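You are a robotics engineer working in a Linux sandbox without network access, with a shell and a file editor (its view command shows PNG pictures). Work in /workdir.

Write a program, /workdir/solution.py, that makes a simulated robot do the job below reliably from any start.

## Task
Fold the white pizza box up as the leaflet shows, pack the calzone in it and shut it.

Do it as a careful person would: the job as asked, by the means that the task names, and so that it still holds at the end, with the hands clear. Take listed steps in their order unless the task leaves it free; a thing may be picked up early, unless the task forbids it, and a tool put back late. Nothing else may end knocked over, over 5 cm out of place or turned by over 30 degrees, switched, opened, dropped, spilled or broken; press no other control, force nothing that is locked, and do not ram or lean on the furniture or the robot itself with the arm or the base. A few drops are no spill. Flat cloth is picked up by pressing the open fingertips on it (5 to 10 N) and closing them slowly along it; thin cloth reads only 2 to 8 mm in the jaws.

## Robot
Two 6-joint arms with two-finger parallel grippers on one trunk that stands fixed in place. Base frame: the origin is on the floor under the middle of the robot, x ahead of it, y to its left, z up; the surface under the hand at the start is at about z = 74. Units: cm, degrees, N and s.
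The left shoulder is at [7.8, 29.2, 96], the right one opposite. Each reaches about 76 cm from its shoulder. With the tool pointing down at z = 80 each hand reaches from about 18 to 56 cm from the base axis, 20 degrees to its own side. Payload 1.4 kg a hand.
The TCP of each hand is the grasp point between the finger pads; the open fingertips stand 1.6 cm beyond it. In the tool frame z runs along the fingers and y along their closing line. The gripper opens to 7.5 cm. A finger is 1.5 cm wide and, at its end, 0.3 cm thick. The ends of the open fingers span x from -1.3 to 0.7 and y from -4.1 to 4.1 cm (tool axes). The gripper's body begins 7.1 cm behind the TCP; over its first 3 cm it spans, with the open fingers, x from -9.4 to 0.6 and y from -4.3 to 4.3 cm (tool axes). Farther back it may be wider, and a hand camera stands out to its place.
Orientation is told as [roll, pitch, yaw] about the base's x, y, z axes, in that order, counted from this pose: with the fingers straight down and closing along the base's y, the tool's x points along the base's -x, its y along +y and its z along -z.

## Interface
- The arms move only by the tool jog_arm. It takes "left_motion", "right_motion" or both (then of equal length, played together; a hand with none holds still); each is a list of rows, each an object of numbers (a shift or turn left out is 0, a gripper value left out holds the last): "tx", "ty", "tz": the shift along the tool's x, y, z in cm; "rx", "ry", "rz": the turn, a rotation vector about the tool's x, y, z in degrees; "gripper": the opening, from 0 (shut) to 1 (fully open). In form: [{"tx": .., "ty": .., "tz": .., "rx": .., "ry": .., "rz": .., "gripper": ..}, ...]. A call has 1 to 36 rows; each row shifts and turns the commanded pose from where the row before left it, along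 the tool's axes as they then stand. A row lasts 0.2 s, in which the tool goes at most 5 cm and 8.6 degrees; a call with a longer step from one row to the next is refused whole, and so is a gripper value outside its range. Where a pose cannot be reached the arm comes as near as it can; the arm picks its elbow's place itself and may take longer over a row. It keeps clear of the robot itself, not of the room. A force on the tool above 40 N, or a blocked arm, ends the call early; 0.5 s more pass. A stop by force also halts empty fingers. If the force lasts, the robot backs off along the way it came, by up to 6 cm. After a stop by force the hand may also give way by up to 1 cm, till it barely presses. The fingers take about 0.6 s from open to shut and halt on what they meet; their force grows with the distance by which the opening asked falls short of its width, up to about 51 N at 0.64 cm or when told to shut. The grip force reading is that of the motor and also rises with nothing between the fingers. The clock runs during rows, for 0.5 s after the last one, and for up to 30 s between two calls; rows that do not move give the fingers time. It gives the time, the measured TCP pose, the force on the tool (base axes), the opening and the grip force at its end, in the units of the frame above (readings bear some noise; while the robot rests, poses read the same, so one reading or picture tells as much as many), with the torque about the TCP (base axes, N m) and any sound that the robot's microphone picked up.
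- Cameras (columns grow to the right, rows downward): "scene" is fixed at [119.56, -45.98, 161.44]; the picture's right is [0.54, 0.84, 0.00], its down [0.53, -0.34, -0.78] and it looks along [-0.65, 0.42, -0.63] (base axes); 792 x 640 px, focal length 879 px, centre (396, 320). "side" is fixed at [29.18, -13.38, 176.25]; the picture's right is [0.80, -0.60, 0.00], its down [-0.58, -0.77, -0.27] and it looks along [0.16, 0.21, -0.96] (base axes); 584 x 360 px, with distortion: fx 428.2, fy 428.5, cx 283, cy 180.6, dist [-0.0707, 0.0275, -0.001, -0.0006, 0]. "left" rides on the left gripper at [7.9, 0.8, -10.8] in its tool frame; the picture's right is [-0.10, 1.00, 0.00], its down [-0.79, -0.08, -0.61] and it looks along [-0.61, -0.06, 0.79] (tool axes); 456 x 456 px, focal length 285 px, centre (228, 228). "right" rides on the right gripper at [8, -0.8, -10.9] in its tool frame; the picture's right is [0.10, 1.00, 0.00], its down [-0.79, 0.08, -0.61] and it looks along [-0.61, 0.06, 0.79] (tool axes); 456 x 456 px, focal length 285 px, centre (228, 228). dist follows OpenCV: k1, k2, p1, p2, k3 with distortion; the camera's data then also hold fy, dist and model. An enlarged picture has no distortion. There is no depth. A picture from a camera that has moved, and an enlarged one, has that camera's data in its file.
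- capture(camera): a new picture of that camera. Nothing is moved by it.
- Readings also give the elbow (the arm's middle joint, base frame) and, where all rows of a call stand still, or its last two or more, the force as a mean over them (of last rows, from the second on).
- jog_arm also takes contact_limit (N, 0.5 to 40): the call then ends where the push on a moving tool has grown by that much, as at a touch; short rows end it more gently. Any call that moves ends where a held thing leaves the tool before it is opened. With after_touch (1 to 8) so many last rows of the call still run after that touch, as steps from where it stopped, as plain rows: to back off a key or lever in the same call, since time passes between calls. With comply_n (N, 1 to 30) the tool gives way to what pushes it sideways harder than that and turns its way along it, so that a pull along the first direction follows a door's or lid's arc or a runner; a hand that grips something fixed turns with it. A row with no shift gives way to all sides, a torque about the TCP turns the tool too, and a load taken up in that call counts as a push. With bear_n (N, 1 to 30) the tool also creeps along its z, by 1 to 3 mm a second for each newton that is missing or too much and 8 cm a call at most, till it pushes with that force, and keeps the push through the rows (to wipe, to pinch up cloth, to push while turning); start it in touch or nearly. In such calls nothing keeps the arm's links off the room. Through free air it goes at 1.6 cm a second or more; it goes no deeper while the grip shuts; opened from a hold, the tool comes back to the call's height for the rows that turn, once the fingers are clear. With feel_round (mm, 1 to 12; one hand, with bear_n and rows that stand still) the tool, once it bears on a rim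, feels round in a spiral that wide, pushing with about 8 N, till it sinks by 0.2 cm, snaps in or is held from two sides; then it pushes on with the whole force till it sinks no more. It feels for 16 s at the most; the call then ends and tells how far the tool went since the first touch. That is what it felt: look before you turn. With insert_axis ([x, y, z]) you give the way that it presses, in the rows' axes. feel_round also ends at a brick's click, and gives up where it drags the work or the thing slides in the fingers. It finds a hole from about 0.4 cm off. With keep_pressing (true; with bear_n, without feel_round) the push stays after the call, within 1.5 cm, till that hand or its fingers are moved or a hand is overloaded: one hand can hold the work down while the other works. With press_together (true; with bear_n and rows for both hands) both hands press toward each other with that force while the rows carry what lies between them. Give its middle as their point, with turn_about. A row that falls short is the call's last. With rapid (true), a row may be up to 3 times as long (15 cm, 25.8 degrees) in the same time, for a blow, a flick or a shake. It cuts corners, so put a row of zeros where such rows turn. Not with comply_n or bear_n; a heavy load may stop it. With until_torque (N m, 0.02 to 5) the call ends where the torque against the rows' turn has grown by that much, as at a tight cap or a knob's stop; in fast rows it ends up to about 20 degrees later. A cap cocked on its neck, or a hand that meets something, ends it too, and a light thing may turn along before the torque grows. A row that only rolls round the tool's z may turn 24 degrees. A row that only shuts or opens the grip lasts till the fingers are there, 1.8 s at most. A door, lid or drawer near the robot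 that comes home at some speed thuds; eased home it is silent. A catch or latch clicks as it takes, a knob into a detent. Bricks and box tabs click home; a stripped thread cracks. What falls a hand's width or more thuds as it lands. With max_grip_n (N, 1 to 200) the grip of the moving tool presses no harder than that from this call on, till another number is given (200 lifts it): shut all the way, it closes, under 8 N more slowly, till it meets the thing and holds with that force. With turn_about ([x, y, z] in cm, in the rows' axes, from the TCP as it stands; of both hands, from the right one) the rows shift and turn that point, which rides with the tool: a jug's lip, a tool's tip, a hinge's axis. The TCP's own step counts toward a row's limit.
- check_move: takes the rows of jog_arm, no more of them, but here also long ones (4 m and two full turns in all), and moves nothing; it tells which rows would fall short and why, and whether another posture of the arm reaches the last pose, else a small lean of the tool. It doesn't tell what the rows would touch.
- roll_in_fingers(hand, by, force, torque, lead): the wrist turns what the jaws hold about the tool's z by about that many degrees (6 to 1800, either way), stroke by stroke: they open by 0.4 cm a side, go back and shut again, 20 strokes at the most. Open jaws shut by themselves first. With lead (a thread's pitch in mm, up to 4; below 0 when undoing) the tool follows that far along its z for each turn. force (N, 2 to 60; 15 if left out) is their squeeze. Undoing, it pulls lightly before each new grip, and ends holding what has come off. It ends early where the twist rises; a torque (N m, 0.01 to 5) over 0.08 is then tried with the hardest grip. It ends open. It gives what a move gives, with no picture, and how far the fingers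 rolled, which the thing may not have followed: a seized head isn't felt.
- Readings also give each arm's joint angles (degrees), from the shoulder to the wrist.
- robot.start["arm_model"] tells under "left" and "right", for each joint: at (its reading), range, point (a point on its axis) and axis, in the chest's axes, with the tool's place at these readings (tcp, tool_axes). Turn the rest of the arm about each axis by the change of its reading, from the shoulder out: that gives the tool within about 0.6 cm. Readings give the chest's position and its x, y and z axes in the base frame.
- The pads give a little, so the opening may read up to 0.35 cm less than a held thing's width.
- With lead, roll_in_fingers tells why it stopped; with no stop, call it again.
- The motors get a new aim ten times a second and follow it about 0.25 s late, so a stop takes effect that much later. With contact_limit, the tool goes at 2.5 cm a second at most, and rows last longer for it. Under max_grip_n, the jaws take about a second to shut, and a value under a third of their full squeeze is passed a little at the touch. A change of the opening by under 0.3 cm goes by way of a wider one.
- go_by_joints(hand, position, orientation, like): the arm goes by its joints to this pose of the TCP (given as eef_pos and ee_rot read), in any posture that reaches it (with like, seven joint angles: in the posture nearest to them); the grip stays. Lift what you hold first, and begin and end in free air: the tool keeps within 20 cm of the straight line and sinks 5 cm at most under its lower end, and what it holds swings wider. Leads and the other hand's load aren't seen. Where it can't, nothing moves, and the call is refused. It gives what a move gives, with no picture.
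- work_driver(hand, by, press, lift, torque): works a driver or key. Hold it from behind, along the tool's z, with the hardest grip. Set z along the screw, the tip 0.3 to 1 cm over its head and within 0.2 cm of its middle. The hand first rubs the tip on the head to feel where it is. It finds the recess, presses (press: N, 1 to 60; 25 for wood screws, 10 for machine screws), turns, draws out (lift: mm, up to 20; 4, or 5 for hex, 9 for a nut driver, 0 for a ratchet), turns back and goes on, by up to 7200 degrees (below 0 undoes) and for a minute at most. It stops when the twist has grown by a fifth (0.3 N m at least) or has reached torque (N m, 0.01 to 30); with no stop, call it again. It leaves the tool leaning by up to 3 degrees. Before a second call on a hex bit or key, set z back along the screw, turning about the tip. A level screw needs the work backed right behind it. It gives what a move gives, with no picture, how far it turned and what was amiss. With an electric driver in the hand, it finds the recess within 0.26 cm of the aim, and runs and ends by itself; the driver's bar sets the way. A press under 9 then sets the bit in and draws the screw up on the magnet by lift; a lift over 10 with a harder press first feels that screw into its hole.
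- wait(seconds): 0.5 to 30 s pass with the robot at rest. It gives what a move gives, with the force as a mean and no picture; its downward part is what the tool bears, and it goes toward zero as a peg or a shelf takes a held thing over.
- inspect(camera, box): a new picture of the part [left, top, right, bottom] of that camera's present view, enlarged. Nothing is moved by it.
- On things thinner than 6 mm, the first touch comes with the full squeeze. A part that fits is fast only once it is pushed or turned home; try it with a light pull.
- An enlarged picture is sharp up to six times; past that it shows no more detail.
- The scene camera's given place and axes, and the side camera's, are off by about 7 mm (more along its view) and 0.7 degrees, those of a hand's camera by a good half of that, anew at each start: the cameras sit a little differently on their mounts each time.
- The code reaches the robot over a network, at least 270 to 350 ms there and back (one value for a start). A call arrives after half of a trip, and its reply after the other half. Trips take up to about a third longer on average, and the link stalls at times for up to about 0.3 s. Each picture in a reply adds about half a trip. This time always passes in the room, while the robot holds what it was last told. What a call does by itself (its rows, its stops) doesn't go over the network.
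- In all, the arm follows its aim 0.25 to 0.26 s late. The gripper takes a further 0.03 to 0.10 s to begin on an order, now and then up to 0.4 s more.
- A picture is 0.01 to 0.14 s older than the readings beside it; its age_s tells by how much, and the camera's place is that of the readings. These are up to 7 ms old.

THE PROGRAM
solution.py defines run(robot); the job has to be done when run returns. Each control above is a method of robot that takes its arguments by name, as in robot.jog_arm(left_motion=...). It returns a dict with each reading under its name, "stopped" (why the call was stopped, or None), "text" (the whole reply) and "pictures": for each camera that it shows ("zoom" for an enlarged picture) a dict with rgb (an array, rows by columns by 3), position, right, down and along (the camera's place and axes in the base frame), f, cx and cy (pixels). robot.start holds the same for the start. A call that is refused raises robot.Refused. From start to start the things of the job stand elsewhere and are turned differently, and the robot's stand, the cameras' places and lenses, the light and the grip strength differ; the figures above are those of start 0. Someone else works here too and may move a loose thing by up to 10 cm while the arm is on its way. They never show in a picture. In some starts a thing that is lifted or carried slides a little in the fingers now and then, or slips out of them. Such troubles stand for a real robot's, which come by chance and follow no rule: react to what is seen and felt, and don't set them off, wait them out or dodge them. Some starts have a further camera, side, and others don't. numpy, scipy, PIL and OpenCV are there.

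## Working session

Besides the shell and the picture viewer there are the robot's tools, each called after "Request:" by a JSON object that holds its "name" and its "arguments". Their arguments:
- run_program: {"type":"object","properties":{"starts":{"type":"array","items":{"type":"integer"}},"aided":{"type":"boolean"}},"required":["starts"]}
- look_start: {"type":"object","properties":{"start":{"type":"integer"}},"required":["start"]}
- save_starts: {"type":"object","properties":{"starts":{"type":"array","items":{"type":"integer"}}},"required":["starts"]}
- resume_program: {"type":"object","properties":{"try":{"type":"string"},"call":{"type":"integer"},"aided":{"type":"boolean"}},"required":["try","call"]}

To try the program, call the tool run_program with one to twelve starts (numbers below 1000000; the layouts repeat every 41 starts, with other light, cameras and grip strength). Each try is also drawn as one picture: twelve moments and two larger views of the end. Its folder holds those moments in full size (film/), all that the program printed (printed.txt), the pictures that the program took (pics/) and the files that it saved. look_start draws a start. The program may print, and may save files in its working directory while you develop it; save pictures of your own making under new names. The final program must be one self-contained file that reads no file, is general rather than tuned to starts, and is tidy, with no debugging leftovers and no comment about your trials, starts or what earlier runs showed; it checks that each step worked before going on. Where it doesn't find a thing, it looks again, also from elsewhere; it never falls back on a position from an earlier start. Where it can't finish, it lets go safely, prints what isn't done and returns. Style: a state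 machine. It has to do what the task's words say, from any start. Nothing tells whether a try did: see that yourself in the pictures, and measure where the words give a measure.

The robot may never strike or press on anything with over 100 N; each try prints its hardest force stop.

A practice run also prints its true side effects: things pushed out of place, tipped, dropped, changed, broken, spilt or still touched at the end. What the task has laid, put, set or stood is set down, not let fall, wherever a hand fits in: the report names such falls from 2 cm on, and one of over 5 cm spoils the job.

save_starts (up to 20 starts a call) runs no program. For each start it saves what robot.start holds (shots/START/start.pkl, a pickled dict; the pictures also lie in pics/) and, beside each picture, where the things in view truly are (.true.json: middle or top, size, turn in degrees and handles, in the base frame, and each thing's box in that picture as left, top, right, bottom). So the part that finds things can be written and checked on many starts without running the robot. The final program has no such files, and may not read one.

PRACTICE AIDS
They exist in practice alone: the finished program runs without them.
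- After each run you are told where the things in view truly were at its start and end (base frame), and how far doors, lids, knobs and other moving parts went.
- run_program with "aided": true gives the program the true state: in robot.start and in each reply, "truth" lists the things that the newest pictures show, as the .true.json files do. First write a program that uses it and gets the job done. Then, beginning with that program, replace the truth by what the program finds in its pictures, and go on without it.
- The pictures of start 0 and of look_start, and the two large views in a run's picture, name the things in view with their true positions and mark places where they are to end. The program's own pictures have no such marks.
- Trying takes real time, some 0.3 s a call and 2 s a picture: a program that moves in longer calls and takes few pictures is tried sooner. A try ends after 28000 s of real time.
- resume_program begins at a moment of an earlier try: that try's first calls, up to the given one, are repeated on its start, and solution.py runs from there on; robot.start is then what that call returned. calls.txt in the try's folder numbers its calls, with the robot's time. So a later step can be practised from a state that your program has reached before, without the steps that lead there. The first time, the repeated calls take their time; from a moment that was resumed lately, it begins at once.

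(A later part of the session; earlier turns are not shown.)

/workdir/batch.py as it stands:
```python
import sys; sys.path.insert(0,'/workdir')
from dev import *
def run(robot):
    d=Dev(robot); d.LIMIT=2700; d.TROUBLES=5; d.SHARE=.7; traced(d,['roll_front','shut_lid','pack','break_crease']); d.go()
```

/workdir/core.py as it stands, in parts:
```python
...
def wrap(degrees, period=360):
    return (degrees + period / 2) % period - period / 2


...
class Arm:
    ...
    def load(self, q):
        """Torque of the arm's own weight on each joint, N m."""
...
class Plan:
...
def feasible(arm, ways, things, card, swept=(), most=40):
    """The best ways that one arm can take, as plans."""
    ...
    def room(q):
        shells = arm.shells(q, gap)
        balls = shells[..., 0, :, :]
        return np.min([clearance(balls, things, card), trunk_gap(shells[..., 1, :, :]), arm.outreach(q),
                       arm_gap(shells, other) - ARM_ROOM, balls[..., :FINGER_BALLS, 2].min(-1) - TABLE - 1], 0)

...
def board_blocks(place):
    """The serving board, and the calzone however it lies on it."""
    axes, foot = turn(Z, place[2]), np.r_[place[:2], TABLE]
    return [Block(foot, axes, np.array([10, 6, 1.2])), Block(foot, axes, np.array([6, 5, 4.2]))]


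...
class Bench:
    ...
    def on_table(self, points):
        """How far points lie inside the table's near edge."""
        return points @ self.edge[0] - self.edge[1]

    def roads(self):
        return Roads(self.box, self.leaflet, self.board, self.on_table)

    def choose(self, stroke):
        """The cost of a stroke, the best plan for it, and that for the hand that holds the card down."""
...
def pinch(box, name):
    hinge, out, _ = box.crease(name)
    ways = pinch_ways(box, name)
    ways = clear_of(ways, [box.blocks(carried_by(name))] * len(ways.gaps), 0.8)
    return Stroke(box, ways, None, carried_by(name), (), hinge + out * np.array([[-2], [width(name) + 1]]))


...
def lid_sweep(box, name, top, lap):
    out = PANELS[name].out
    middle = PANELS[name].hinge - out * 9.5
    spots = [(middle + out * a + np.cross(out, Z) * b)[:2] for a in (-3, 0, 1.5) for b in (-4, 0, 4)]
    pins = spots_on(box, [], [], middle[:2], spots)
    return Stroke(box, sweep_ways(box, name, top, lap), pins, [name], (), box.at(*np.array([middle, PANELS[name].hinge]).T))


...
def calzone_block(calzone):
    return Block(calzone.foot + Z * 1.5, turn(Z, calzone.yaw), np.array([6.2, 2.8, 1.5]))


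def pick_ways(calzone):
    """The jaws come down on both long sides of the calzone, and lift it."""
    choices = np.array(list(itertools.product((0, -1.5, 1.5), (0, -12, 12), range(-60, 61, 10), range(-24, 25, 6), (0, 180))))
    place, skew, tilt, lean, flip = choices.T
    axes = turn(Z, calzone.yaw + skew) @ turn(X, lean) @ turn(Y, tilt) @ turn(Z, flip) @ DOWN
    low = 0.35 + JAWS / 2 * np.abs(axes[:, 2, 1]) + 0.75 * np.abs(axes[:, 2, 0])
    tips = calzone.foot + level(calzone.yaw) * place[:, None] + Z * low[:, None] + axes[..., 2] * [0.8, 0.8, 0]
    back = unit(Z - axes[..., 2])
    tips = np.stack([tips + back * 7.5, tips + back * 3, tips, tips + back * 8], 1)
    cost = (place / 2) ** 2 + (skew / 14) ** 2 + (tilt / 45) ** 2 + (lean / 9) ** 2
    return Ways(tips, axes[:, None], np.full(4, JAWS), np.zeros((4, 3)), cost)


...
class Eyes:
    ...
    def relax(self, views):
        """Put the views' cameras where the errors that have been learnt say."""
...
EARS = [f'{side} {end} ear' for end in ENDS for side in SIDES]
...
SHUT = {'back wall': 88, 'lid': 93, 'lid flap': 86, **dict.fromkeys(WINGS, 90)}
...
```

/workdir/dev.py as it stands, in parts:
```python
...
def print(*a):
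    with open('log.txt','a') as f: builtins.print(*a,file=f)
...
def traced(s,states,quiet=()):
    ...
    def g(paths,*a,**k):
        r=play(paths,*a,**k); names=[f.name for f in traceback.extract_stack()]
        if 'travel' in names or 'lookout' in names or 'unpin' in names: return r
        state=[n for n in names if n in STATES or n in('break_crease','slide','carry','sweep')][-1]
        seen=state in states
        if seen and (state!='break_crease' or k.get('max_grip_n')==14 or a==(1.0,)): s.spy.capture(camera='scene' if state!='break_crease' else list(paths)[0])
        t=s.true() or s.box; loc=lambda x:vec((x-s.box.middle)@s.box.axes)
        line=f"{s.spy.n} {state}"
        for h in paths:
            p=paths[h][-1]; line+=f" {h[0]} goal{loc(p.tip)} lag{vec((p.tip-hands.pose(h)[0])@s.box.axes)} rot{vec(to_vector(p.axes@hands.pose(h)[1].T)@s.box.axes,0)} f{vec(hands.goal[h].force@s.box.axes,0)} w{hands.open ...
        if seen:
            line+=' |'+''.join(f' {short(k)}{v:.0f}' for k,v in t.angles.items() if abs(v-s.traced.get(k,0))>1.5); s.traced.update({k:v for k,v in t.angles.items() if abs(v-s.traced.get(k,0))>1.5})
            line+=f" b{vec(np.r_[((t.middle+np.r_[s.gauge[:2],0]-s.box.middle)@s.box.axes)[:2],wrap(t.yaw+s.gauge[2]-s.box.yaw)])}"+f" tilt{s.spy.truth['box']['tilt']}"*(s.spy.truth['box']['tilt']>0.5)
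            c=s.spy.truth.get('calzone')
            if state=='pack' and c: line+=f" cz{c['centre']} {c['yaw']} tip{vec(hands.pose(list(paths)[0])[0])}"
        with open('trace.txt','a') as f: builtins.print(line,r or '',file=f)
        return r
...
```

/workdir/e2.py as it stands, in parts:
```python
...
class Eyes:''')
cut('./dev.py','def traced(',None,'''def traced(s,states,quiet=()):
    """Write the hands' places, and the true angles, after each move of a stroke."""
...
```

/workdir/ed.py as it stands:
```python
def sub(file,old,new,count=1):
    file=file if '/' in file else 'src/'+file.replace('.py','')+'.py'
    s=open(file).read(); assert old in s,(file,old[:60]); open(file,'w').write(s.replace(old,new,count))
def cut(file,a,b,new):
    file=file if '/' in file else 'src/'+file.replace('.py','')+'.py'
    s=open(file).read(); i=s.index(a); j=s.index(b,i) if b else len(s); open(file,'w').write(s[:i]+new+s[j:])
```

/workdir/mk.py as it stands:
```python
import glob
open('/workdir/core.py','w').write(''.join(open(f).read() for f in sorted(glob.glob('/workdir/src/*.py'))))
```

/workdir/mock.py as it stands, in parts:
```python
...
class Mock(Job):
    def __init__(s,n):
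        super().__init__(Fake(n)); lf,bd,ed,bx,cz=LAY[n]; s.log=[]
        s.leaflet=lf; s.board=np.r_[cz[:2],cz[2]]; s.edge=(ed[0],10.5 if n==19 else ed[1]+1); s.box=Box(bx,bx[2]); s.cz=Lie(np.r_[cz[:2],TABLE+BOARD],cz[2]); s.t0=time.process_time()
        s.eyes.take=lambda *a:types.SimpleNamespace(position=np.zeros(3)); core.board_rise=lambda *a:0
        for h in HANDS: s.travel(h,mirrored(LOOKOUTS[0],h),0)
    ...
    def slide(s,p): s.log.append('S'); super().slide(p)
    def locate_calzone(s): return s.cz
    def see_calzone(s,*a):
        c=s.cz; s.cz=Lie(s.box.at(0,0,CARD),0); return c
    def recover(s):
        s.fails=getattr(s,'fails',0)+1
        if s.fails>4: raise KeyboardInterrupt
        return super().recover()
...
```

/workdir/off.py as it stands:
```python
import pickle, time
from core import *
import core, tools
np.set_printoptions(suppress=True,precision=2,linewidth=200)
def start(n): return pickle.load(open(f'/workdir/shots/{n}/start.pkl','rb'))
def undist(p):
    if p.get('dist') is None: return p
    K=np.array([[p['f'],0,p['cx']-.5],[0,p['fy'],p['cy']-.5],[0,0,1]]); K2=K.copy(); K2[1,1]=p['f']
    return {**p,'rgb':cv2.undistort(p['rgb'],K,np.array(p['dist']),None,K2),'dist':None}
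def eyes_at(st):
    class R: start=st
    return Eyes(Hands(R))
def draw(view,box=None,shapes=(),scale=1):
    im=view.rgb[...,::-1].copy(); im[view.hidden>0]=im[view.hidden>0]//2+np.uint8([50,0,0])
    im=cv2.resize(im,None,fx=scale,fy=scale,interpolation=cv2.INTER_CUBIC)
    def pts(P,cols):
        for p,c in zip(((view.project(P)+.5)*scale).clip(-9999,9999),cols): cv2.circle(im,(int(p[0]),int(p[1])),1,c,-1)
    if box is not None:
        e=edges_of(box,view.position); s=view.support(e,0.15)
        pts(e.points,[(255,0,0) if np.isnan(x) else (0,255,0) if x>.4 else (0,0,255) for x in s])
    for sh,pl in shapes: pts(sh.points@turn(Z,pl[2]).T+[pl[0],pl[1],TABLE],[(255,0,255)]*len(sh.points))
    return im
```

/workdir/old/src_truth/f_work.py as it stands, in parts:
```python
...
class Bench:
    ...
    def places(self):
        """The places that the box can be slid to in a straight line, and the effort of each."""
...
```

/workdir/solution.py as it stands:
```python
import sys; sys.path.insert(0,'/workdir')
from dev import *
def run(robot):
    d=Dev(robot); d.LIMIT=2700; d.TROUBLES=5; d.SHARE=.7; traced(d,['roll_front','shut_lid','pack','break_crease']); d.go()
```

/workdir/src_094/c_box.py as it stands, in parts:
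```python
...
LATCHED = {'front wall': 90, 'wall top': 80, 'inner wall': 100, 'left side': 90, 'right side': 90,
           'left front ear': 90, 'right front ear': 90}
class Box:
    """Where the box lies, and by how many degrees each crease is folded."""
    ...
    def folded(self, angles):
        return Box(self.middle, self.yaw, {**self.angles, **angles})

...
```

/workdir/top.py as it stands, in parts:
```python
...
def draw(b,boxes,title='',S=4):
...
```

```bash
cd /workdir && cat > /tmp/p.py <<'E'
from ed import *
sub('./mock.py',"s.eyes.take=lambda *a:types.SimpleNamespace(position=np.zeros(3)); core.board_rise=lambda *a:0","s.eyes.take=lambda *a,**k:None; s.eyes.relax([])")
cut('./mock.py',"    def locate_calzone","    def recover","""    def locate_calzone(s): return s.cz,[]
    def see_calzone(s,*a): return s.cz
    def pick_up(s,*a):
        r=super().pick_up(*a); s.cz=Lie(s.box.at(0,0,CARD),0); s.log.append('pick'); return r
""")
E
PYTHONPATH=. python3 /tmp/p.py; cat top.py | head -30; python3 -c "
import pickle,numpy as np
np.set_printoptions(precision=0,suppress=True)
L=pickle.load(open('layouts.pkl','rb'))
for n in L: lf,bd,ed,bx,cz=L[n]; print(n,'leaf',lf,'cz',np.array(cz),'box',np.array(bx),'edge',round(np.degrees(np.arctan2(ed[0][1],ed[0][0]))),round(ed[1]))
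"; time (python3 mock.py 3 14 > /tmp/a.txt & python3 mock.py 10 0 >/tmp/b.txt; wait); cat /tmp/a.txt /tmp/b.txt | cut -c1-700
```

```text
from mock import *
def draw(b,boxes,title='',S=4):
    im=np.full((110*S,130*S,3),255,np.uint8)
    px=lambda p:np.int32(np.round(np.stack([(70-p[...,1])*S,(95-p[...,0])*S],-1)))
    def blk(k,c):
        pts=np.array([k.middle+k.axes@(k.half*s) for s in itertools.product((-1,1),repeat=3)]); cv2.polylines(im,[cv2.convexHull(px(pts))],True,c,1)
    for k in b.things: blk(k,(0,0,200))
    blk(BEAM,(150,150,150)); cv2.circle(im,tuple(map(int,px(np.zeros(3)))),int(COLUMN*S),(0,0,0),1)
    n=b.edge[0]; t=np.cross(Z,n); cv2.polylines(im,[px(np.array([n*b.edge[1]+t*150,n*b.edge[1]-t*150]))],False,(0,130,0),1)
    for y in(30,-30): cv2.circle(im,tuple(map(int,px(np.array([6,y,0])))),3,(0,0,0),-1); cv2.circle(im,tuple(map(int,px(np.array([6,y,0])))),49*S,(220,220,220),1)
    for box,c in zip(boxes,[(200,0,0),(0,150,200),(200,0,200),(0,180,0)]):
        for name in NAMES: cv2.polylines(im,[px(box.outline(name))],True,c,1)
    cv2.putText(im,title,(5,15),0,.5,(0,0,0),1); return im
if __name__=='__main__':
    ims=[]
    for n in map(int,sys.argv[1:]):
        m=Mock(n); ims.append(draw(m,[m.box],str(n)))
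    while len(ims)%3: ims.append(ims[0]*0)
    cv2.imwrite('v/top.png',np.vstack([np.hstack(ims[k:k+3]) for k in range(0,len(ims),3)]))
0 leaf [ 57.  37. -54.] cz [ 59.  -9. -80.] box [35. 15. 70.] edge 46 15
1 leaf [ 64.  45. -46.] cz [ 69.  -7. 170.] box [47. 19. 75.] edge 46 19
2 leaf [ 60.  33. -53.] cz [ 70. -14. -47.] box [38.  5. 16.] edge 45 14
3 leaf [ 45.  38. -61.] cz [ 53. -13. 169.] box [32. 12. 38.] edge 44 11
4 leaf [ 88.  29. -97.] cz [  54.  -17. -132.] box [ 49.  17. -13.] edge -1 34
5 leaf [ 58.  24. -43.] cz [ 67. -18.  19.] box [29.  7. 46.] edge 45 10
6 leaf [ 61.  38. -53.] cz [ 60. -13.  24.] box [43. 13. 75.] edge 45 15
7 leaf [ 51.  43. -32.] cz [ 59. -17.  -6.] box [40. 10. 66.] edge 44 16
8 leaf [ 40.  47. -27.] cz [  61.  -10. -115.] box [32.  8. 24.] edge 46 9
9 leaf [  85.   21. -104.] cz [ 60. -15. 172.] box [51. 18. 15.] edge 0 34
10 leaf [ 48.  42. -44.] cz [  47.   -1. -128.] box [27. 20. 74.] edge 45 14
11 leaf [ 84.  26. -90.] cz [ 60. -19.  72.] box [ 49.  19. -17.] edge 0 30
12 leaf [ 55.  38. -48.] cz [ 60.  -5. -93.] box [34.  8. 21.] edge 45 15
13 leaf [ 55.  46. -36.] cz [ 62.  -6. 107.] box [25. 16. 38.] edge 46 14
14 leaf [ 61.  37. -58.] cz [ 70. -17.  92.] box [39.  1. 45.] edge 45 14
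15 leaf [ 80.  21. -90.] cz [  53.  -20. -129.] box [46. 19.  2.] edge 0 34
16 leaf [ 68.  15. -98.] cz [ 55. -20. 132.] box [ 35.  16. -17.] edge 0 20
17 leaf [ 49.  41. -37.] cz [ 54.  -8. -40.] box [27. 15. 61.] edge 45 11
18 leaf [ 86.  12. -87.] cz [ 48. -22. 129.] box [ 49.  18. -30.] edge 0 30
19 leaf [ 62.  29. -56.] cz [ 58. -18.  77.] box [39.  8. 21.] edge 45 14
20 leaf [ 46.  55. -27.] cz [ 61.   8. 164.] box [30. 27. 56.] edge 45 19
21 leaf [ 73.  27. -61.] cz [ 67. -18. 153.] box [45.  6. 65.] edge 46 20
22 leaf [ 52.  41. -44.] cz [  63.  -18. -144.] box [38.  3. 48.] edge 47 14
23 leaf [ 63.  31. -44.] cz [ 58. -12. 161.] box [32.  8. 21.] edge 46 10
24 leaf [ 65.  34. -39.] cz [ 68. -21. 134.] box [39. 13. 17.] edge 45 14
25 leaf [ 60.  48. -49.] cz [ 62.  -5. 174.] box [36. 17. 37.] edge 45 20
26 leaf [ 54.  36. -49.] cz [ 57. -13. -12.] box [31. 16. 39.] edge 45 11
27 leaf [ 59.  35. -41.] cz [53. -9. 26.] box [30. 21. 81.] edge 41 16
28 leaf [ 51.  48. -32.] cz [ 68.   9. -39.] box [36. 14. 75.] edge 44 21
29 leaf [ 65.  27. -58.] cz [  62.  -11. -137.] box [34.  6. 49.] edge 46 10
3 cpu 24 sim 791 calls 327 iw:2 [26,14,66 1s] S ls:8 ls:2 rs:1 rs:1 ls:2 rs:13 [48,4,86 1s] Cr Cr ls:2 rs:3 ls:1 rs:0 [30,6,18 1s] Cl fw:1 [32,-8,6 0s] Cr lf:0 lf:1 <folding the wings of the lid: there is no place for the box where the arms reach it> lf:inf rlw:2 [28,-6,-2 2s] Cr rlw:2 <folding the wings of the lid: there is no place for the box where the arms reach it> rlw:inf <folding the wings of the lid: there is no place for the box where the arms reach it> rlw:inf <folding the wings of the lid: there is no place for the box where the arms reach it> rlw:inf <folding the wings of the lid: there is no place for the box where the arms reach it>
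14 cpu 104 sim 898 calls 362 iw:1 [45,1,57 0s] S ls:1 ls:1 rs:1 rs:1 rs:2 ls:4 ls:5 [33,13,57 4s] Cr rs:3 ls:0 rs:0 [29,7,1 6s] Cl fw:1 lf:0 lf:5 [29,7,-23 1s] Cl llw:1 [35,-7,-27 5s] Cr llw:2 [37,-7,17 1s] Cr rlw:0 rlw:2 bw:0 <packing the calzone: there is no place for the box where the arms reach it> bw:0 <packing the calzone: there is no place for the box where the arms reach it> bw:0 <packing the calzone: there is no place for the box where the arms reach it> bw:0 <packing the calzone: there is no place for the box where the arms reach it> bw:0 <packing the calzone: there is no place for the box where the arms reach it>
10 cpu 30 sim 1033 calls 416 iw:4 ls:2 ls:1 rs:0 rs:2 [33,20,38 1s] Cl ls:2 rs:5 [45,18,66 2s] Cl ls:12 rs:5 ls:0 rs:1 [27,2,-2 1s] Cl Cl fw:1 lf:1 [29,-2,-2 5s] Cr lf:2 [29,-2,-22 0s] Cr llw:2 <folding the wings of the lid: there is no place for the box where the arms reach it> llw:inf [27,2,-2 0s] Cr rlw:12 <folding the wings of the lid: there is no place for the box where the arms reach it> rlw:inf rlw:4 [29,-2,-30 2s] Cr llw:2 bw:1 pick [29,0,6 1s] Cr bw:4 bw:4 <DONE>
0 cpu 22 sim 989 calls 401 [29,15,58 0s] S iw:1 ls:2 ls:1 rs:0 rs:1 ls:2 rs:6 rs:8 [39,-9,-2 2s] Cl Cr ls:3 ls:0 rs:0 fw:1 lf:0 lf:1 llw:2 [35,-7,-18 3s] Cr llw:3 [37,-5,22 0s] Cr rlw:0 rlw:3 bw:0 pick bw:3 bw:3 <DONE>
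real	2m12.626s
user	2m54.434s
sys	0m7.277s
```

```bash
cd /workdir && cat > t49.py <<'E'
from top import *
ims=[]
for n,pl,ang in ((3,(28,-6,-2),{}),(10,(29,-2,-22),{}),(14,(37,-7,17),{})):
    m=Mock(n); b=Box(pl,pl[2]).folded({'left side':90,'right side':90,**dict.fromkeys(EARS,90),**LATCHED,'lid flap':60}); ims.append(draw(m,[m.box,b],str(n)))
cv2.imwrite('v/top.png',np.hstack(ims))
E
python3 t49.py; cat src/c_box.py | sed -n 1,134p
```

```text
# ---------------------------------------------------------------- the box

CARD = 0.3
SIDES = {'left': -1, 'right': 1}
ENDS = {'front': -1, 'back': 1}
# A panel hangs on its parent at a point, reaches out from it in a direction and has an outline. All are
# given in the flat blank: from the middle of the base, u to the right and v toward the lid.
Panel = namedtuple('Panel', 'parent hinge out outline')
Block = namedtuple('Block', 'middle axes half')


def blank_panels():
    def whole(half):
        return half + [(-u, v) for u, v in reversed(half)]

    panels = {
        'base': Panel(None, (0, 0), (0, -1), whole([(8.65, -9.15), (8.65, 9.15)])),
        'front wall': Panel('base', (0, -9.15), (0, -1), whole([(8.82, -14.46), (8.82, -9.15)])),
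        'wall top': Panel('front wall', (0, -14.46), (0, -1), whole([(8.42, -15.12), (8.42, -14.46)])),
        'inner wall': Panel('wall top', (0, -15.12), (0, -1), whole(
            [(3.0, -20.37), (3.25, -20.7), (6.3, -20.7), (6.55, -20.37), (8.13, -20.37), (8.42, -15.12)])),
        'back wall': Panel('base', (0, 9.15), (0, 1), whole([(8.7, 9.15), (8.7, 14.46)])),
        'lid': Panel('back wall', (0, 14.46), (0, 1), whole([(8.33, 14.46), (8.33, 31.79)])),
        'lid flap': Panel('lid', (0, 31.79), (0, 1), whole([(7.7, 31.85), (6.56, 36.25)]))}
    wing = [(8.2, 15.0), (9.03, 15.15), (10.07, 15.83), (11.03, 16.94), (11.9, 18.4), (12.74, 19.95), (12.74, 29.4),
            (8.2, 31.2)]
    ear = [(9.05, 8.82), (13.83, 8.82), (13.83, 12.8), (12.85, 14.8), (9.05, 14.8)]
    for side, s in SIDES.items():
        panels[f'{side} side'] = Panel('base', (8.65 * s, 0), (s, 0),
                                       [(8.65 * s, -8.9), (13.98 * s, -8.9), (13.98 * s, 8.9), (8.65 * s, 8.9)][::s])
        panels[f'{side} lid wing'] = Panel('lid', (8.2 * s, 24.5), (s, 0), [(u * s, v) for u, v in wing][::s])
        for end, e in ENDS.items():
            panels[f'{side} {end} ear'] = Panel(f'{side} side', (8.65 * s, 8.82 * e), (0, e),
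                                                [(u * s, v * e) for u, v in ear][::s * e])
    return {name: Panel(p.parent, np.r_[p.hinge, 0.0], np.r_[p.out, 0.0], np.array([(u, v, 0) for u, v in p.outline]))
            for name, p in panels.items()}


PANELS = blank_panels()


def width(name):
    """How far a panel reaches from its crease."""
    panel = PANELS[name]
    return ((panel.outline - panel.hinge) @ panel.out).max()


def carried_by(name):
    """A panel and all that hang on it."""
    return [name] + [other for child, p in PANELS.items() if p.parent == name for other in carried_by(child)]


FRONT = carried_by('front wall')
LATCHED = {'front wall': 90, 'wall top': 80, 'inner wall': 100, 'left side': 90, 'right side': 90,
           'left front ear': 90, 'right front ear': 90}


class Box:
    """Where the box lies, and by how many degrees each crease is folded."""

    def __init__(self, middle, yaw, angles=None):
        self.middle, self.yaw = np.array([middle[0], middle[1], TABLE]), float(yaw)
        self.angles = {**dict.fromkeys(PANELS, 0.0), **(angles or {})}
        self.axes = turn(Z, yaw)
        self.u, self.v = self.axes[:, 0], self.axes[:, 1]
        self.frames = {'base': (self.axes, self.middle + Z * CARD / 2)}

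    def folded(self, angles):
        return Box(self.middle, self.yaw, {**self.angles, **angles})

    @property
    def slope(self):
        """The lid's angle from lying flat: 180 when it is shut."""
        return self.angles['back wall'] + self.angles['lid']

    @property
    def bend(self):
        """The inner wall's angle from the front wall: 180 when it is rolled in."""
        return self.angles['wall top'] + self.angles['inner wall']

    @property
    def latched(self):
        return self.angles['front wall'] > 82 and self.bend > 165

    @property
    def settled(self):
        """The creases that other panels hold as they are."""
        ears = ['left front ear', 'right front ear'] * (self.angles['front wall'] > 35)
        return ears + (FRONT + ['left side', 'right side']) * self.latched

    def rim(self):
        """Points all along the panels' edges."""
        outlines = [self.outline(name) for name in PANELS]
        return np.concatenate([np.linspace(a, b, int(np.linalg.norm(b - a) / 2) + 1, endpoint=False)
                               for outline in outlines for a, b in zip(outline, np.roll(outline, 1, 0))])

    def at(self, u, v, height=0.0):
        return self.middle + apply(self.axes, np.stack(np.broadcast_arrays(u, v, height), -1))

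    def frame(self, name):
        """The turn and the shift that take a panel's middle plane from the flat blank to the room."""
        if name not in self.frames:
            panel = PANELS[name]
            axes, shift = self.frame(panel.parent)
            fold = turn((panel.out[1], -panel.out[0], 0), self.angles[name])
            self.frames[name] = axes @ fold, shift + axes @ (panel.hinge - fold @ panel.hinge)
        return self.frames[name]

    def crease(self, name):
        """A point on a panel's crease, the way it points when flat, and the way it folds."""
        axes, shift = self.frame(PANELS[name].parent)
        return shift + axes @ PANELS[name].hinge, axes @ PANELS[name].out, axes[:, 2]

    def outline(self, name):
        axes, shift = self.frame(name)
        return shift + PANELS[name].outline @ axes.T

    def blocks(self, without=()):
        """The panels that stand off the table, as things to keep clear of."""
        blocks = []
        for name, panel in PANELS.items():
            if name not in without and self.outline(name)[:, 2].max() > TABLE + 1.8:
                axes, shift = self.frame(name)
                low, high = panel.outline.min(0), panel.outline.max(0)
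                blocks.append(Block(shift + axes @ (low + high) / 2, axes, (high - low + Z * CARD) / 2))
        return blocks


def front_folded(box, wall, bend):
    """The box with its front wall at one angle, and the inner wall bent from that by another."""
    top = np.interp(bend, (0, 60, 120, 180), (0, 8, 35, 80))
    return box.folded({'front wall': wall, 'wall top': top, 'inner wall': bend - top})
```

View /workdir/v/top.png

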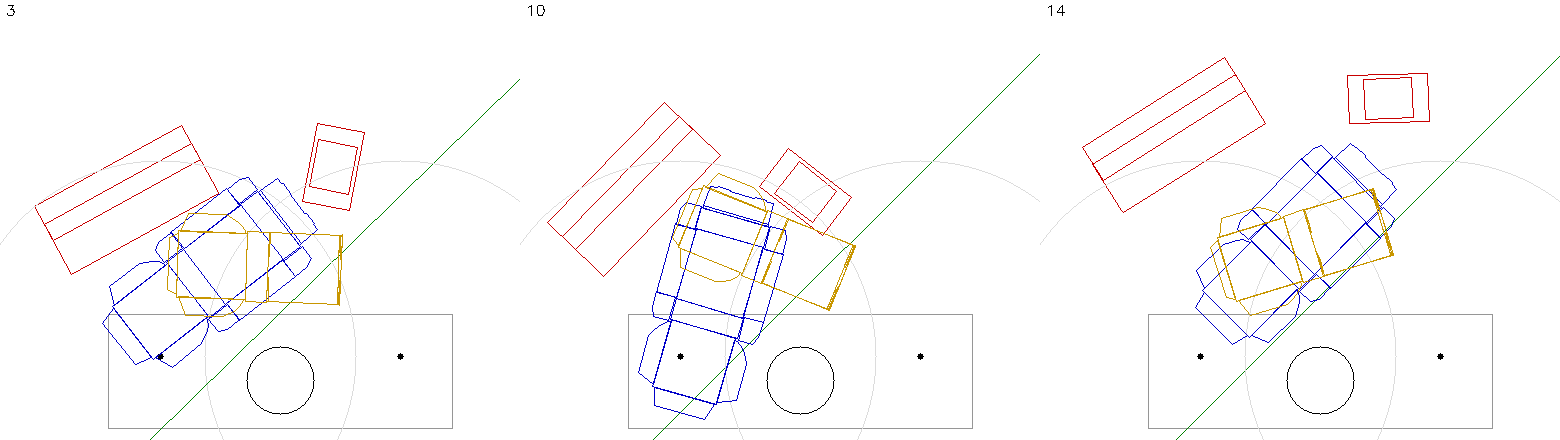

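```bash
cd /workdir && cat > t50.py <<'E'
from top import *
n=int(sys.argv[1]); m=Mock(n)
base={'left side':90,'right side':90,**dict.fromkeys(EARS,90),**LATCHED,'lid flap':60}
m.box=Box((30,2),10,base)
R=m.roads(); idx=np.flatnonzero(np.isfinite(R.efforts)); print(len(R.efforts),len(idx),R.places[idx].min(0),R.places[idx].max(0))
idx=np.random.default_rng(0).permutation(idx)[:500]
for name in ('left lid wing','right lid wing'):
  for kind,f in (('pinch',lambda b:pinch(b,name)),('sweep',lambda b:lid_sweep(b.folded({name:22}),name,165,1.2))):
    res=[]; solo=0; borne=0
    for k in idx:
        s=f(R.box(k)); c=m.choose(s)[0]
        if m.on_table(s.borne).min()>1:
            borne+=1; solo+=np.isfinite(m.choose(s._replace(pins=None))[0])
        if np.isfinite(c): res.append((round(c,1),R.places[k].round().tolist(),round(float(R.room[k]),1)))
    print(name,kind,'borne',borne,'solo',solo,'ok',len(res),sorted(res)[:5],flush=True)
E
time (python3 t50.py 3 > /tmp/a.txt & python3 t50.py 10 >/tmp/b.txt; wait); cat /tmp/a.txt /tmp/b.txt | sed 's/np.float64//g' | cut -c1-300
```

```text
2210 57 [ 26. -12.  10.] [ 42.   2. 366.]
left lid wing pinch borne 57 solo 0 ok 0 []
left lid wing sweep borne 57 solo 0 ok 0 []
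right lid wing pinch borne 57 solo 44 ok 44 [((0.0), [32.0, -10.0, 14.0], -2.2), ((0.0), [32.0, -8.0, 14.0], -2.2), ((0.2), [30.0, -8.0, 10.0], -1.2), ((0.2), [30.0, -6.0, 10.0], -0.2), ((0.2), [32.0, -10.0, 10.0], -1.1)]
right lid wing sweep borne 57 solo 19 ok 7 [((2.3), [28.0, -6.0, 358.0], -1.3), ((2.3), [30.0, -8.0, 358.0], -2.1), ((2.6), [26.0, -4.0, 358.0], -2.2), ((2.8), [28.0, -4.0, 358.0], -2.3), ((2.9), [26.0, -2.0, 358.0], -2.2)]
8762 394 [26. -8. 10.] [ 38.  38. 366.]
left lid wing pinch borne 394 solo 51 ok 51 [((0.7), [28.0, 2.0, 338.0], -4.2), ((0.7), [28.0, 2.0, 342.0], -2.7), ((0.9), [28.0, 0.0, 342.0], -2.2), ((0.9), [30.0, 2.0, 346.0], -3.4), ((1.0), [28.0, 0.0, 338.0], -4.2)]
left lid wing sweep borne 394 solo 39 ok 28 [((1.5), [28.0, -4.0, 330.0], -4.2), ((1.9), [28.0, -4.0, 334.0], -4.2), ((1.9), [28.0, -2.0, 326.0], -4.2), ((1.9), [30.0, -4.0, 334.0], -3.9), ((2.0), [28.0, -2.0, 330.0], -4.2)]
right lid wing pinch borne 394 solo 74 ok 74 [((0.0), [32.0, -8.0, 14.0], -4.3), ((0.2), [30.0, -6.0, 10.0], -3.5), ((0.2), [32.0, -8.0, 10.0], -4.3), ((0.5), [28.0, -4.0, 366.0], -3.5), ((0.5), [30.0, -4.0, 10.0], -3.5)]
right lid wing sweep borne 394 solo 280 ok 68 [((2.2), [32.0, -8.0, 366.0], -4.3), ((2.7), [28.0, -4.0, 354.0], -3.5), ((2.7), [30.0, -6.0, 358.0], -3.5), ((2.9), [30.0, -4.0, 354.0], -3.5), ((2.9), [30.0, -4.0, 358.0], -3.5)]
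real	3m34.135s
user	4m19.814s
sys	0m3.738s
```

```bash
cd /workdir && cat > t51.py <<'E'
from top import *
m=Mock(3)
base={'left side':90,'right side':90,**dict.fromkeys(EARS,90),**LATCHED,'lid flap':60,'right lid wing':94}
m.box=Box((28,-6),-2,base); name='left lid wing'
R0=m.roads(); board=m.board; m.board=board+[30,-30,0]; R=m.roads(); m.board=board+[30,-30,0]
idx=[k for k in np.flatnonzero(np.isfinite(R.efforts)) if R.places[k,1]<0]; print(len(idx),np.isfinite(R0.efforts).sum())
ok0={tuple(p):r for p,r in zip(R0.places[np.isfinite(R0.efforts)].tolist(),R0.room[np.isfinite(R0.efforts)])}
idx=np.random.default_rng(0).permutation(idx)[:900][int(sys.argv[1])::2]
for k in idx:
    b=R.box(k)
    if b.at(-12.7,25)[0]<17 or abs(wrap(b.yaw))>50: continue
    c=m.choose(pinch(b,name))[0]
    if np.isfinite(c):
        s=lid_sweep(b.folded({name:22}),name,165,1.2); c2=m.choose(s._replace(pins=None))[0]; c3=m.choose(s)[0] if np.isfinite(c2) else np.inf
        print(R.places[k].tolist(),f'room {R.room[k]:.1f}',ok0.get(tuple(R.places[k].tolist())),f'pinch {c:.1f} solo {c2:.1f} sweep {c3:.1f}')
E
time (python3 t51.py 0 > /tmp/a.txt & python3 t51.py 1 >/tmp/b.txt; wait); cat /tmp/a.txt /tmp/b.txt | sort | cut -c1-100 | head -70
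cat > t52.py <<'E'
from top import *
m=Mock(14); a=m.arms['right']
for yaw in (92,80,70,60,45,20):
  out=[]
  for dx in (2,1,0,-1,-2,-3,-4,-5):
    c=Lie(m.cz.foot+[dx,0,0],yaw); p=feasible(a,pick_ways(c),[],[],[board_blocks(m.board+[dx,0,0])[0],calzone_block(c)],1); out.append(f'{p[0].cost:5.1f}' if p else '    -')
  print(yaw,*out)
E
python3 t52.py
```

```text
13327 164
13327 164
[40.0, -12.0, 10.0] room -1.2 None pinch 1.3 solo inf sweep inf
[40.0, -16.0, 322.0] room -1.1 None pinch 14.1 solo 0.4 sweep 3.9
[40.0, -18.0, 338.0] room -2.3 None pinch 11.6 solo 0.1 sweep 1.8
[40.0, -18.0, 6.0] room -1.0 None pinch 1.1 solo inf sweep inf
[42.0, -10.0, 22.0] room 2.2 None pinch 2.9 solo inf sweep inf
[42.0, -14.0, 10.0] room -2.0 None pinch 0.4 solo inf sweep inf
[42.0, -18.0, 354.0] room -1.9 None pinch 9.4 solo 0.3 sweep 1.6
[42.0, -20.0, 14.0] room -1.0 None pinch 0.7 solo inf sweep inf
[42.0, -20.0, 314.0] room -1.0 None pinch 14.3 solo 0.5 sweep 5.3
[42.0, -20.0, 322.0] room -1.0 None pinch 13.8 solo 0.5 sweep 2.8
[42.0, -22.0, 326.0] room -2.4 None pinch 12.6 solo 0.3 sweep 2.2
[42.0, -22.0, 334.0] room -2.4 None pinch 11.5 solo 0.2 sweep 2.1
[44.0, -16.0, 22.0] room 3.3 None pinch 0.2 solo inf sweep inf
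[44.0, -2.0, 26.0] room -1.2 None pinch 0.7 solo inf sweep inf
[44.0, -22.0, 2.0] room -0.9 None pinch 2.0 solo 0.3 sweep 1.8
[44.0, -24.0, 338.0] room -2.3 None pinch 11.6 solo 0.2 sweep 2.0
[44.0, -24.0, 346.0] room -2.3 None pinch 9.5 solo 0.1 sweep 2.0
[44.0, -24.0, 350.0] room -2.3 None pinch 8.4 solo 0.1 sweep 2.0
[46.0, -20.0, 10.0] room -1.5 None pinch 0.8 solo 0.5 sweep 2.1
[46.0, -22.0, 6.0] room 0.5 None pinch 1.6 solo 0.3 sweep 1.6
[46.0, -8.0, 34.0] room 3.2 None pinch 1.5 solo inf sweep inf
[48.0, -14.0, 30.0] room 3.3 None pinch 0.0 solo 1.9 sweep 2.3
[48.0, -18.0, 14.0] room -2.3 None pinch 0.6 solo 0.5 sweep 1.9
[48.0, -2.0, 50.0] room -0.2 None pinch 10.3 solo 1.9 sweep 2.5
[48.0, -22.0, 6.0] room 1.5 None pinch 2.4 solo 0.3 sweep 1.4
[50.0, -2.0, 46.0] room -0.3 None pinch 1.1 solo 1.2 sweep 2.1
[50.0, -22.0, 22.0] room 2.6 None pinch 0.5 solo 0.4 sweep 1.4
[50.0, -24.0, 22.0] room 2.0 None pinch 0.7 solo 0.4 sweep 1.3
[50.0, -26.0, 6.0] room 0.6 None pinch 6.4 solo 0.1 sweep 1.6
[52.0, -10.0, 38.0] room 1.1 None pinch 0.0 solo 0.5 sweep 1.1
[52.0, -18.0, 18.0] room -1.9 None pinch 0.7 solo 0.2 sweep 1.3
[52.0, -26.0, 26.0] room 2.0 None pinch 0.8 solo 0.5 sweep 1.4
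[52.0, -6.0, 38.0] room -1.1 None pinch 0.0 solo 0.5 sweep 1.5
[52.0, -8.0, 42.0] room 1.1 None pinch 0.1 solo 0.6 sweep 1.2
[54.0, -12.0, 42.0] room 2.6 None pinch 0.0 solo 0.3 sweep 0.7
[54.0, -20.0, 30.0] room 2.0 None pinch 0.5 solo 0.3 sweep 1.0
[54.0, -20.0, 38.0] room 6.0 None pinch 0.2 solo 0.3 sweep 0.7
[54.0, -22.0, 34.0] room 5.5 None pinch 0.4 solo 0.3 sweep 0.8
[56.0, -12.0, 42.0] room 1.1 None pinch 0.0 solo 0.3 sweep 0.7
[56.0, -12.0, 46.0] room 3.2 None pinch 0.0 solo 0.2 sweep 0.6
[56.0, -16.0, 30.0] room -2.3 None pinch 0.5 solo 0.1 sweep 1.1
[56.0, -18.0, 42.0] room 5.3 None pinch 0.2 solo 0.3 sweep 0.7
[56.0, -20.0, 38.0] room 4.7 None pinch 0.3 solo 0.3 sweep 0.7
[56.0, -22.0, 26.0] room 2.5 None pinch 1.0 solo 0.1 sweep 1.1
[58.0, -10.0, 50.0] room 1.8 None pinch 0.0 solo 0.2 sweep 0.6
[58.0, -16.0, 14.0] room -2.3 None pinch 8.4 solo 0.2 sweep 3.4
[58.0, -18.0, 34.0] room 0.5 None pinch 0.5 solo 0.1 sweep 0.9
[58.0, -20.0, 30.0] room 0.5 None pinch 0.9 solo 0.1 sweep 1.1
[58.0, -22.0, 38.0] room 5.6 None pinch 0.6 solo 0.3 sweep 0.9
[60.0, -16.0, 26.0] room -2.3 None pinch 1.5 solo 0.1 sweep 2.0
[60.0, -16.0, 46.0] room 3.2 None pinch 0.3 solo 0.1 sweep 0.6
[60.0, -20.0, 22.0] room 1.6 None pinch 2.7 solo 0.1 sweep 1.8
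[60.0, -22.0, 42.0] room 6.7 None pinch 0.8 solo 0.3 sweep 0.9
[62.0, -10.0, 46.0] room -2.3 None pinch 0.2 solo 0.1 sweep 0.7
[62.0, -18.0, 42.0] room 2.5 None pinch 0.7 solo 0.1 sweep 0.9
[62.0, -20.0, 30.0] room 2.1 None pinch 2.3 solo 0.1 sweep 1.6
[62.0, -22.0, 38.0] room 4.5 None pinch 1.3 solo 0.1 sweep 1.2
[62.0, -26.0, 34.0] room 4.1 None pinch 2.6 solo 0.2 sweep 1.4
[62.0, -28.0, 30.0] room 1.9 None pinch 3.0 solo 0.2 sweep 1.6
[64.0, -12.0, 46.0] room -2.3 None pinch 0.5 solo 0.1 sweep 0.8
[64.0, -26.0, 34.0] room 2.8 None pinch 3.0 solo 0.3 sweep 1.6
[64.0, -26.0, 38.0] room 3.6 None pinch 2.8 solo 0.3 sweep 1.4
[66.0, -18.0, 26.0] room 2.3 None pinch 9.5 solo 0.2 sweep 2.2
[66.0, -18.0, 46.0] room 3.5 None pinch 1.4 solo 0.3 sweep 1.3
[66.0, -20.0, 38.0] room 3.4 None pinch 2.2 solo 0.1 sweep 1.4
[66.0, -22.0, 30.0] room 5.6 None pinch 3.9 solo 0.2 sweep 1.7
[66.0, -24.0, 26.0] room 3.1 None pinch 11.9 solo 0.3 sweep 2.9
[66.0, -26.0, 26.0] room 1.4 None pinch 13.1 solo 0.3 sweep 3.4
92     -     -     -  10.5   9.4   7.4   6.4   5.3
80  11.4  10.0   7.8   6.6   5.2   4.3   3.7   2.8
70   8.0   6.6   5.2   4.3   3.5   2.7   2.4   2.1
60   5.6   4.6   3.6   2.9   2.5   2.1   1.8   1.6
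45   3.6   3.0   2.4   1.9   1.6   1.3   1.2   1.2
20   2.1   1.8   1.4   1.2   1.2   1.2   0.8   0.8
real	0m40.685s
user	1m7.615s
sys	0m1.549s
```

```bash
cd /workdir && cat > /tmp/p.py <<'E'
from ed import *
sub('g_folds',"(0, -12, 12), range(-60, 61, 10)","(0, -12, 12, -24, 24), range(-60, 61, 10)")
sub('./batch.py',"['roll_front','shut_lid','pack','break_crease']","['shut_lid','press_lid','pick_up']")
sub('./dev.py',"('break_crease','slide','carry','sweep')","('break_crease','slide','carry','sweep','pick_up')")
sub('./dev.py',"if state=='pack' and c","if state in('pack','pick_up') and c")
E
PYTHONPATH=. python3 /tmp/p.py && python3 mk.py && cp batch.py solution.py && python3 t52.py | head -2 && cat > t53.py <<'E'
from mock import *
m=Mock(0); core.print=print
m.box=Box((37,-5),22,{'left side':90,'right side':90,**dict.fromkeys(EARS,90),**LATCHED,**SHUT,'lid':82})
m.run('shut_lid')
E
python3 t53.py
```

```text
92  13.6  12.2  10.0   8.8   7.4   6.5   5.9   5.0
80  10.1   8.7   7.1   6.3   5.2   4.3   3.7   2.8
The box is folded, the calzone is in it and the lid is shut.
```

Request:
{"name": "run_program", "arguments": {"starts": [247,253,257,259,262,265,248,255,256,260,267,272], "aided": true}}

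```text
start 247: the program ran to its end; ended at 1900 s after 975 calls; force stops 1, the hardest at 40 N; side effects: none; picture: runs/095_start247/film.png
truly, at the start (base frame, cm): white pizza box middle [46.9, 19.1, 74.1], turned 75.0 degrees; calzone middle [69.1, -7.4, 76.7], turned 170.0 degrees; white pizza box inside top [46.7, 19.2, 74.3], turned 75.0 degrees; white pizza box back wall middle [35.5, 22.2, 74.1], turned to -0.0 degrees (shut 90.0, open 0.0); white pizza box right back ear middle [38.5, 33.1, 74.1], turned to 0.0 degrees (shut 90.0, open 0.0); white pizza box right side middle [49.9, 30.0, 74.1], turned to 0.0 degrees (shut 90.0, open 0.0); white pizza box lid middle [24.6, 25.2, 74.1], turned to 0.0 degrees (shut 90.0, open 0.0); white pizza box right lid wing middle [26.9, 35.2, 74.1], turned to 0.0 degrees (shut 90.0, open 0.0); white pizza box left back ear middle [32.6, 11.3, 74.1], turned to 0.0 degrees (shut 90.0, open 0.0); white pizza box left side middle [43.9, 8.2, 74.1], turned to 0.0 degrees (shut 90.0, open 0.0); white pizza box left lid wing middle [21.5, 15.4, 74.1], turned to 0.0 degrees (shut 90.0, open 0.0); white pizza box front wall middle [58.3, 16.0, 74.1], turned to -0.0 degrees (shut 90.0, open 0.0); white pizza box right front ear middle [61.2, 26.9, 74.1], turned to -0.0 degrees (shut 90.0, open 0.0); white pizza box lid flap middle [14.1, 28.0, 74.1], turned to 0.0 degrees (shut 90.0, open 0.0); white pizza box wall top middle [61.2, 15.2, 74.1], turned to -0.0 degrees (shut 90.0, open 0.0); pizza box leaflet middle [64.3, 44.3, 87.3], turned -47.0 degrees
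truly, at the end (base frame, cm): white pizza box middle [36.0, 4.0, 74.1], turned 12.0 degrees; calzone middle [35.3, 4.0, 75.8], turned -67.0 degrees; white pizza box inside top [36.0, 4.2, 74.3], turned 12.0 degrees; white pizza box back wall middle [34.1, 13.1, 76.8], turned to 87.8 degrees (shut 90.0, open 0.0); white pizza box left back ear middle [28.6, 11.6, 76.8], turned to 89.8 degrees (shut 90.0, open 0.0); white pizza box right back ear middle [39.8, 13.8, 76.7], turned to 90.0 degrees (shut 90.0, open 0.0); pizza box leaflet middle [64.3, 44.3, 87.3], turned -47.0 degrees
truly, parts that move: white pizza box back wall turns from 90 (shut) to 0 (open) degrees: -0 at the start, -0.8 to 90.5 on the way, 87.8 at the end; white pizza box right back ear turns from 90 (shut) to 0 (open) degrees: 0 at the start, -73.8 to 156.3 on the way, 90 at the end; white pizza box right side turns from 90 (shut) to 0 (open) degrees: 0 at the start, 0 to 159.5 on the way, 91.1 at the end; white pizza box lid turns from 90 (shut) to 0 (open) degrees: 0 at the start, -2.7 to 94.4 on the way, 94.4 at the end; white pizza box right lid wing turns from 90 (shut) to 0 (open) degrees: 0 at the start, 0 to 157.7 on the way, 92.1 at the end; white pizza box left back ear turns from 90 (shut) to 0 (open) degrees: 0 at the start, -71.1 to 158.1 on the way, 89.8 at the end; white pizza box left side turns from 90 (shut) to 0 (open) degrees: 0 at the start, 0 to 158.6 on the way, 90.1 at the end; white pizza box left lid wing turns from 90 (shut) to 0 (open) degrees: 0 at the start, 0 to 155.6 on the way, 92.5 at the end

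start 253: the program ran to its end; ended at 1757 s after 887 calls; force stops 1, the hardest at 40 N; side effects: none; picture: runs/095_start253/film.png
truly, at the start (base frame, cm): white pizza box middle [40.4, 10.2, 74.1], turned 66.0 degrees; calzone middle [59.2, -16.7, 76.7], turned -6.0 degrees; white pizza box inside top [40.2, 10.3, 74.3], turned 66.0 degrees; white pizza box back wall middle [29.6, 15.1, 74.1], turned to -0.0 degrees (shut 90.0, open 0.0); white pizza box left back ear middle [25.0, 4.8, 74.1], turned to 0.0 degrees (shut 90.0, open 0.0); white pizza box right back ear middle [34.3, 25.4, 74.1], turned to 0.0 degrees (shut 90.0, open 0.0); white pizza box lid middle [19.3, 19.8, 74.1], turned to 0.0 degrees (shut 90.0, open 0.0); white pizza box left side middle [35.7, -0.1, 74.1], turned to 0.0 degrees (shut 90.0, open 0.0); white pizza box left lid wing middle [14.7, 10.6, 74.1], turned to 0.0 degrees (shut 90.0, open 0.0); white pizza box right side middle [45.0, 20.6, 74.1], turned to 0.0 degrees (shut 90.0, open 0.0); white pizza box right lid wing middle [23.2, 29.3, 74.1], turned to 0.0 degrees (shut 90.0, open 0.0); white pizza box front wall middle [51.1, 5.4, 74.1], turned to -0.0 degrees (shut 90.0, open 0.0); white pizza box lid flap middle [9.4, 24.3, 74.1], turned to 0.0 degrees (shut 90.0, open 0.0); white pizza box left front ear middle [46.4, -4.9, 74.1], turned to -0.0 degrees (shut 90.0, open 0.0); white pizza box wall top middle [53.9, 4.1, 74.1], turned to -0.0 degrees (shut 90.0, open 0.0); white pizza box right front ear middle [55.7, 15.7, 74.1], turned to -0.0 degrees (shut 90.0, open 0.0)
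truly, at the end (base frame, cm): white pizza box middle [29.9, 15.7, 74.1], turned -159.0 degrees; calzone middle [30.6, 15.0, 75.8], turned 66.0 degrees; white pizza box inside top [30.0, 15.5, 74.3], turned -159.0 degrees; white pizza box wall top middle [26.8, 23.9, 79.5], turned to 88.3 degrees (shut 90.0, open 0.0); white pizza box left front ear middle [32.1, 26.0, 76.8], turned to 89.6 degrees (shut 90.0, open 0.0); white pizza box front wall middle [26.7, 24.2, 76.8], turned to 89.5 degrees (shut 90.0, open 0.0); pizza box leaflet middle [50.3, 42.4, 87.3], turned -32.0 degrees; white pizza box inner wall middle [26.9, 23.6, 76.9], turned to 90.9 degrees (shut 90.0, open 0.0); white pizza box right front ear middle [21.5, 21.9, 76.7], turned to 89.6 degrees (shut 90.0, open 0.0); white pizza box lid middle [30.2, 15.0, 79.1], turned to 94.4 degrees (shut 90.0, open 0.0); white pizza box left side middle [38.0, 18.7, 76.8], turned to 89.7 degrees (shut 90.0, open 0.0); white pizza box left lid wing middle [37.6, 18.1, 77.0], turned to 93.4 degrees (shut 90.0, open 0.0); white pizza box right lid wing middle [22.5, 12.4, 77.0], turned to 92.2 degrees (shut 90.0, open 0.0); white pizza box right side middle [21.9, 12.6, 76.8], turned to 91.2 degrees (shut 90.0, open 0.0); white pizza box left back ear middle [38.4, 9.4, 76.8], turned to 89.5 degrees (shut 90.0, open 0.0); white pizza box back wall middle [33.2, 7.0, 76.8], turned to 87.8 degrees (shut 90.0, open 0.0)
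truly, parts that move: white pizza box back wall turns from 90 (shut) to 0 (open) degrees: -0 at the start, -1.5 to 90.5 on the way, 87.8 at the end; white pizza box left back ear turns from 90 (shut) to 0 (open) degrees: 0 at the start, -74 to 151.3 on the way, 89.5 at the end; white pizza box right back ear turns from 90 (shut) to 0 (open) degrees: 0 at the start, -74.5 to 156.2 on the way, 89.6 at the end; white pizza box lid turns from 90 (shut) to 0 (open) degrees: 0 at the start, -3.5 to 94.4 on the way, 94.4 at the end; white pizza box left side turns from 90 (shut) to 0 (open) degrees: 0 at the start, 0 to 159.5 on the way, 89.7 at the end; white pizza box left lid wing turns from 90 (shut) to 0 (open) degrees: 0 at the start, 0 to 157.1 on the way, 93.4 at the end; white pizza box right side turns from 90 (shut) to 0 (open) degrees: 0 at the start, 0 to 159.7 on the way, 91.2 at the end; white pizza box right lid wing turns from 90 (shut) to 0 (open) degrees: 0 at the start, 0 to 162.8 on the way, 92.2 at the end

start 257: the program ran to its end; ended at 1752 s after 928 calls; force stops 0; side effects: none; picture: runs/095_start257/film.png
truly, at the start (base frame, cm): white pizza box middle [48.7, 18.7, 74.1], turned -17.0 degrees; calzone middle [59.5, -19.1, 76.7], turned 72.0 degrees; white pizza box inside top [48.7, 18.8, 74.3], turned -17.0 degrees; white pizza box left lid wing middle [45.6, 44.1, 74.1], turned to 0.0 degrees (shut 90.0, open 0.0); white pizza box left back ear middle [41.2, 33.2, 74.1], turned to 0.0 degrees (shut 90.0, open 0.0); white pizza box left side middle [37.8, 21.9, 74.1], turned to 0.0 degrees (shut 90.0, open 0.0); white pizza box lid middle [55.3, 40.8, 74.1], turned to 0.0 degrees (shut 90.0, open 0.0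); white pizza box back wall middle [52.1, 30.0, 74.1], turned to -0.0 degrees (shut 90.0, open 0.0); white pizza box lid flap middle [58.4, 51.2, 74.1], turned to 0.0 degrees (shut 90.0, open 0.0); serving board middle [59.5, -19.1, 74.6], turned -18.0 degrees
truly, at the end (base frame, cm): white pizza box middle [47.5, 5.2, 74.1], turned 20.0 degrees; calzone middle [48.0, 5.3, 75.8], turned 48.0 degrees; white pizza box inside top [47.5, 5.4, 74.3], turned 20.0 degrees; white pizza box left back ear middle [39.1, 11.6, 76.8], turned to 89.8 degrees (shut 90.0, open 0.0); white pizza box back wall middle [44.4, 13.9, 76.8], turned to 87.8 degrees (shut 90.0, open 0.0)
truly, parts that move: white pizza box left lid wing turns from 90 (shut) to 0 (open) degrees: 0 at the start, 0 to 169 on the way, 94.5 at the end; white pizza box left back ear turns from 90 (shut) to 0 (open) degrees: 0 at the start, -59.2 to 155.7 on the way, 89.8 at the end; white pizza box left side turns from 90 (shut) to 0 (open) degrees: 0 at the start, 0 to 155 on the way, 89.6 at the end; white pizza box lid turns from 90 (shut) to 0 (open) degrees: 0 at the start, -2.5 to 94.4 on the way, 94.4 at the end; white pizza box back wall turns from 90 (shut) to 0 (open) degrees: -0 at the start, -0.9 to 90.6 on the way, 87.8 at the end; white pizza box lid flap turns from 90 (shut) to 0 (open) degrees: 0 at the start, 0 to 115.1 on the way, 85.4 at the end; white pizza box left front ear turns from 90 (shut) to 0 (open) degrees: -0 at the start, -59.2 to 147.7 on the way, 89.6 at the end; white pizza box front wall turns from 90 (shut) to 0 (open) degrees: -0 at the start, -0.6 to 90.6 on the way, 89.5 at the end

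start 259: the program ran to its end; ended at 1565 s after 818 calls; force stops 0; side effects: none; picture: runs/095_start259/film.png
truly, at the start (base frame, cm): white pizza box middle [24.7, 16.4, 74.1], turned 38.0 degrees; calzone middle [61.5, -6.5, 76.7], turned 107.0 degrees; white pizza box inside top [24.6, 16.6, 74.3], turned 38.0 degrees; white pizza box inner wall middle [35.8, 2.5, 74.1], turned to -0.0 degrees (shut 90.0, open 0.0); white pizza box left front ear middle [23.2, 0.2, 74.1], turned to -0.0 degrees (shut 90.0, open 0.0); white pizza box wall top middle [33.9, 4.8, 74.1], turned to -0.0 degrees (shut 90.0, open 0.0); white pizza box front wall middle [32.1, 7.2, 74.1], turned to -0.0 degrees (shut 90.0, open 0.0); white pizza box right side middle [33.6, 23.5, 74.1], turned to 0.0 degrees (shut 90.0, open 0.0); white pizza box right front ear middle [40.9, 14.3, 74.1], turned to -0.0 degrees (shut 90.0, open 0.0); white pizza box right back ear middle [26.3, 32.7, 74.1], turned to 0.0 degrees (shut 90.0, open 0.0); white pizza box back wall middle [17.4, 25.7, 74.1], turned to -0.0 degrees (shut 90.0, open 0.0); white pizza box left side middle [15.9, 9.4, 74.1], turned to -0.0 degrees (shut 90.0, open 0.0); white pizza box right lid wing middle [18.2, 41.2, 74.1], turned to 0.0 degrees (shut 90.0, open 0.0); white pizza box left back ear middle [8.6, 18.6, 74.1], turned to 0.0 degrees (shut 90.0, open 0.0); serving board middle [61.5, -6.5, 74.6], turned 17.0 degrees; pizza box leaflet middle [54.8, 45.6, 87.3], turned -36.0 degrees
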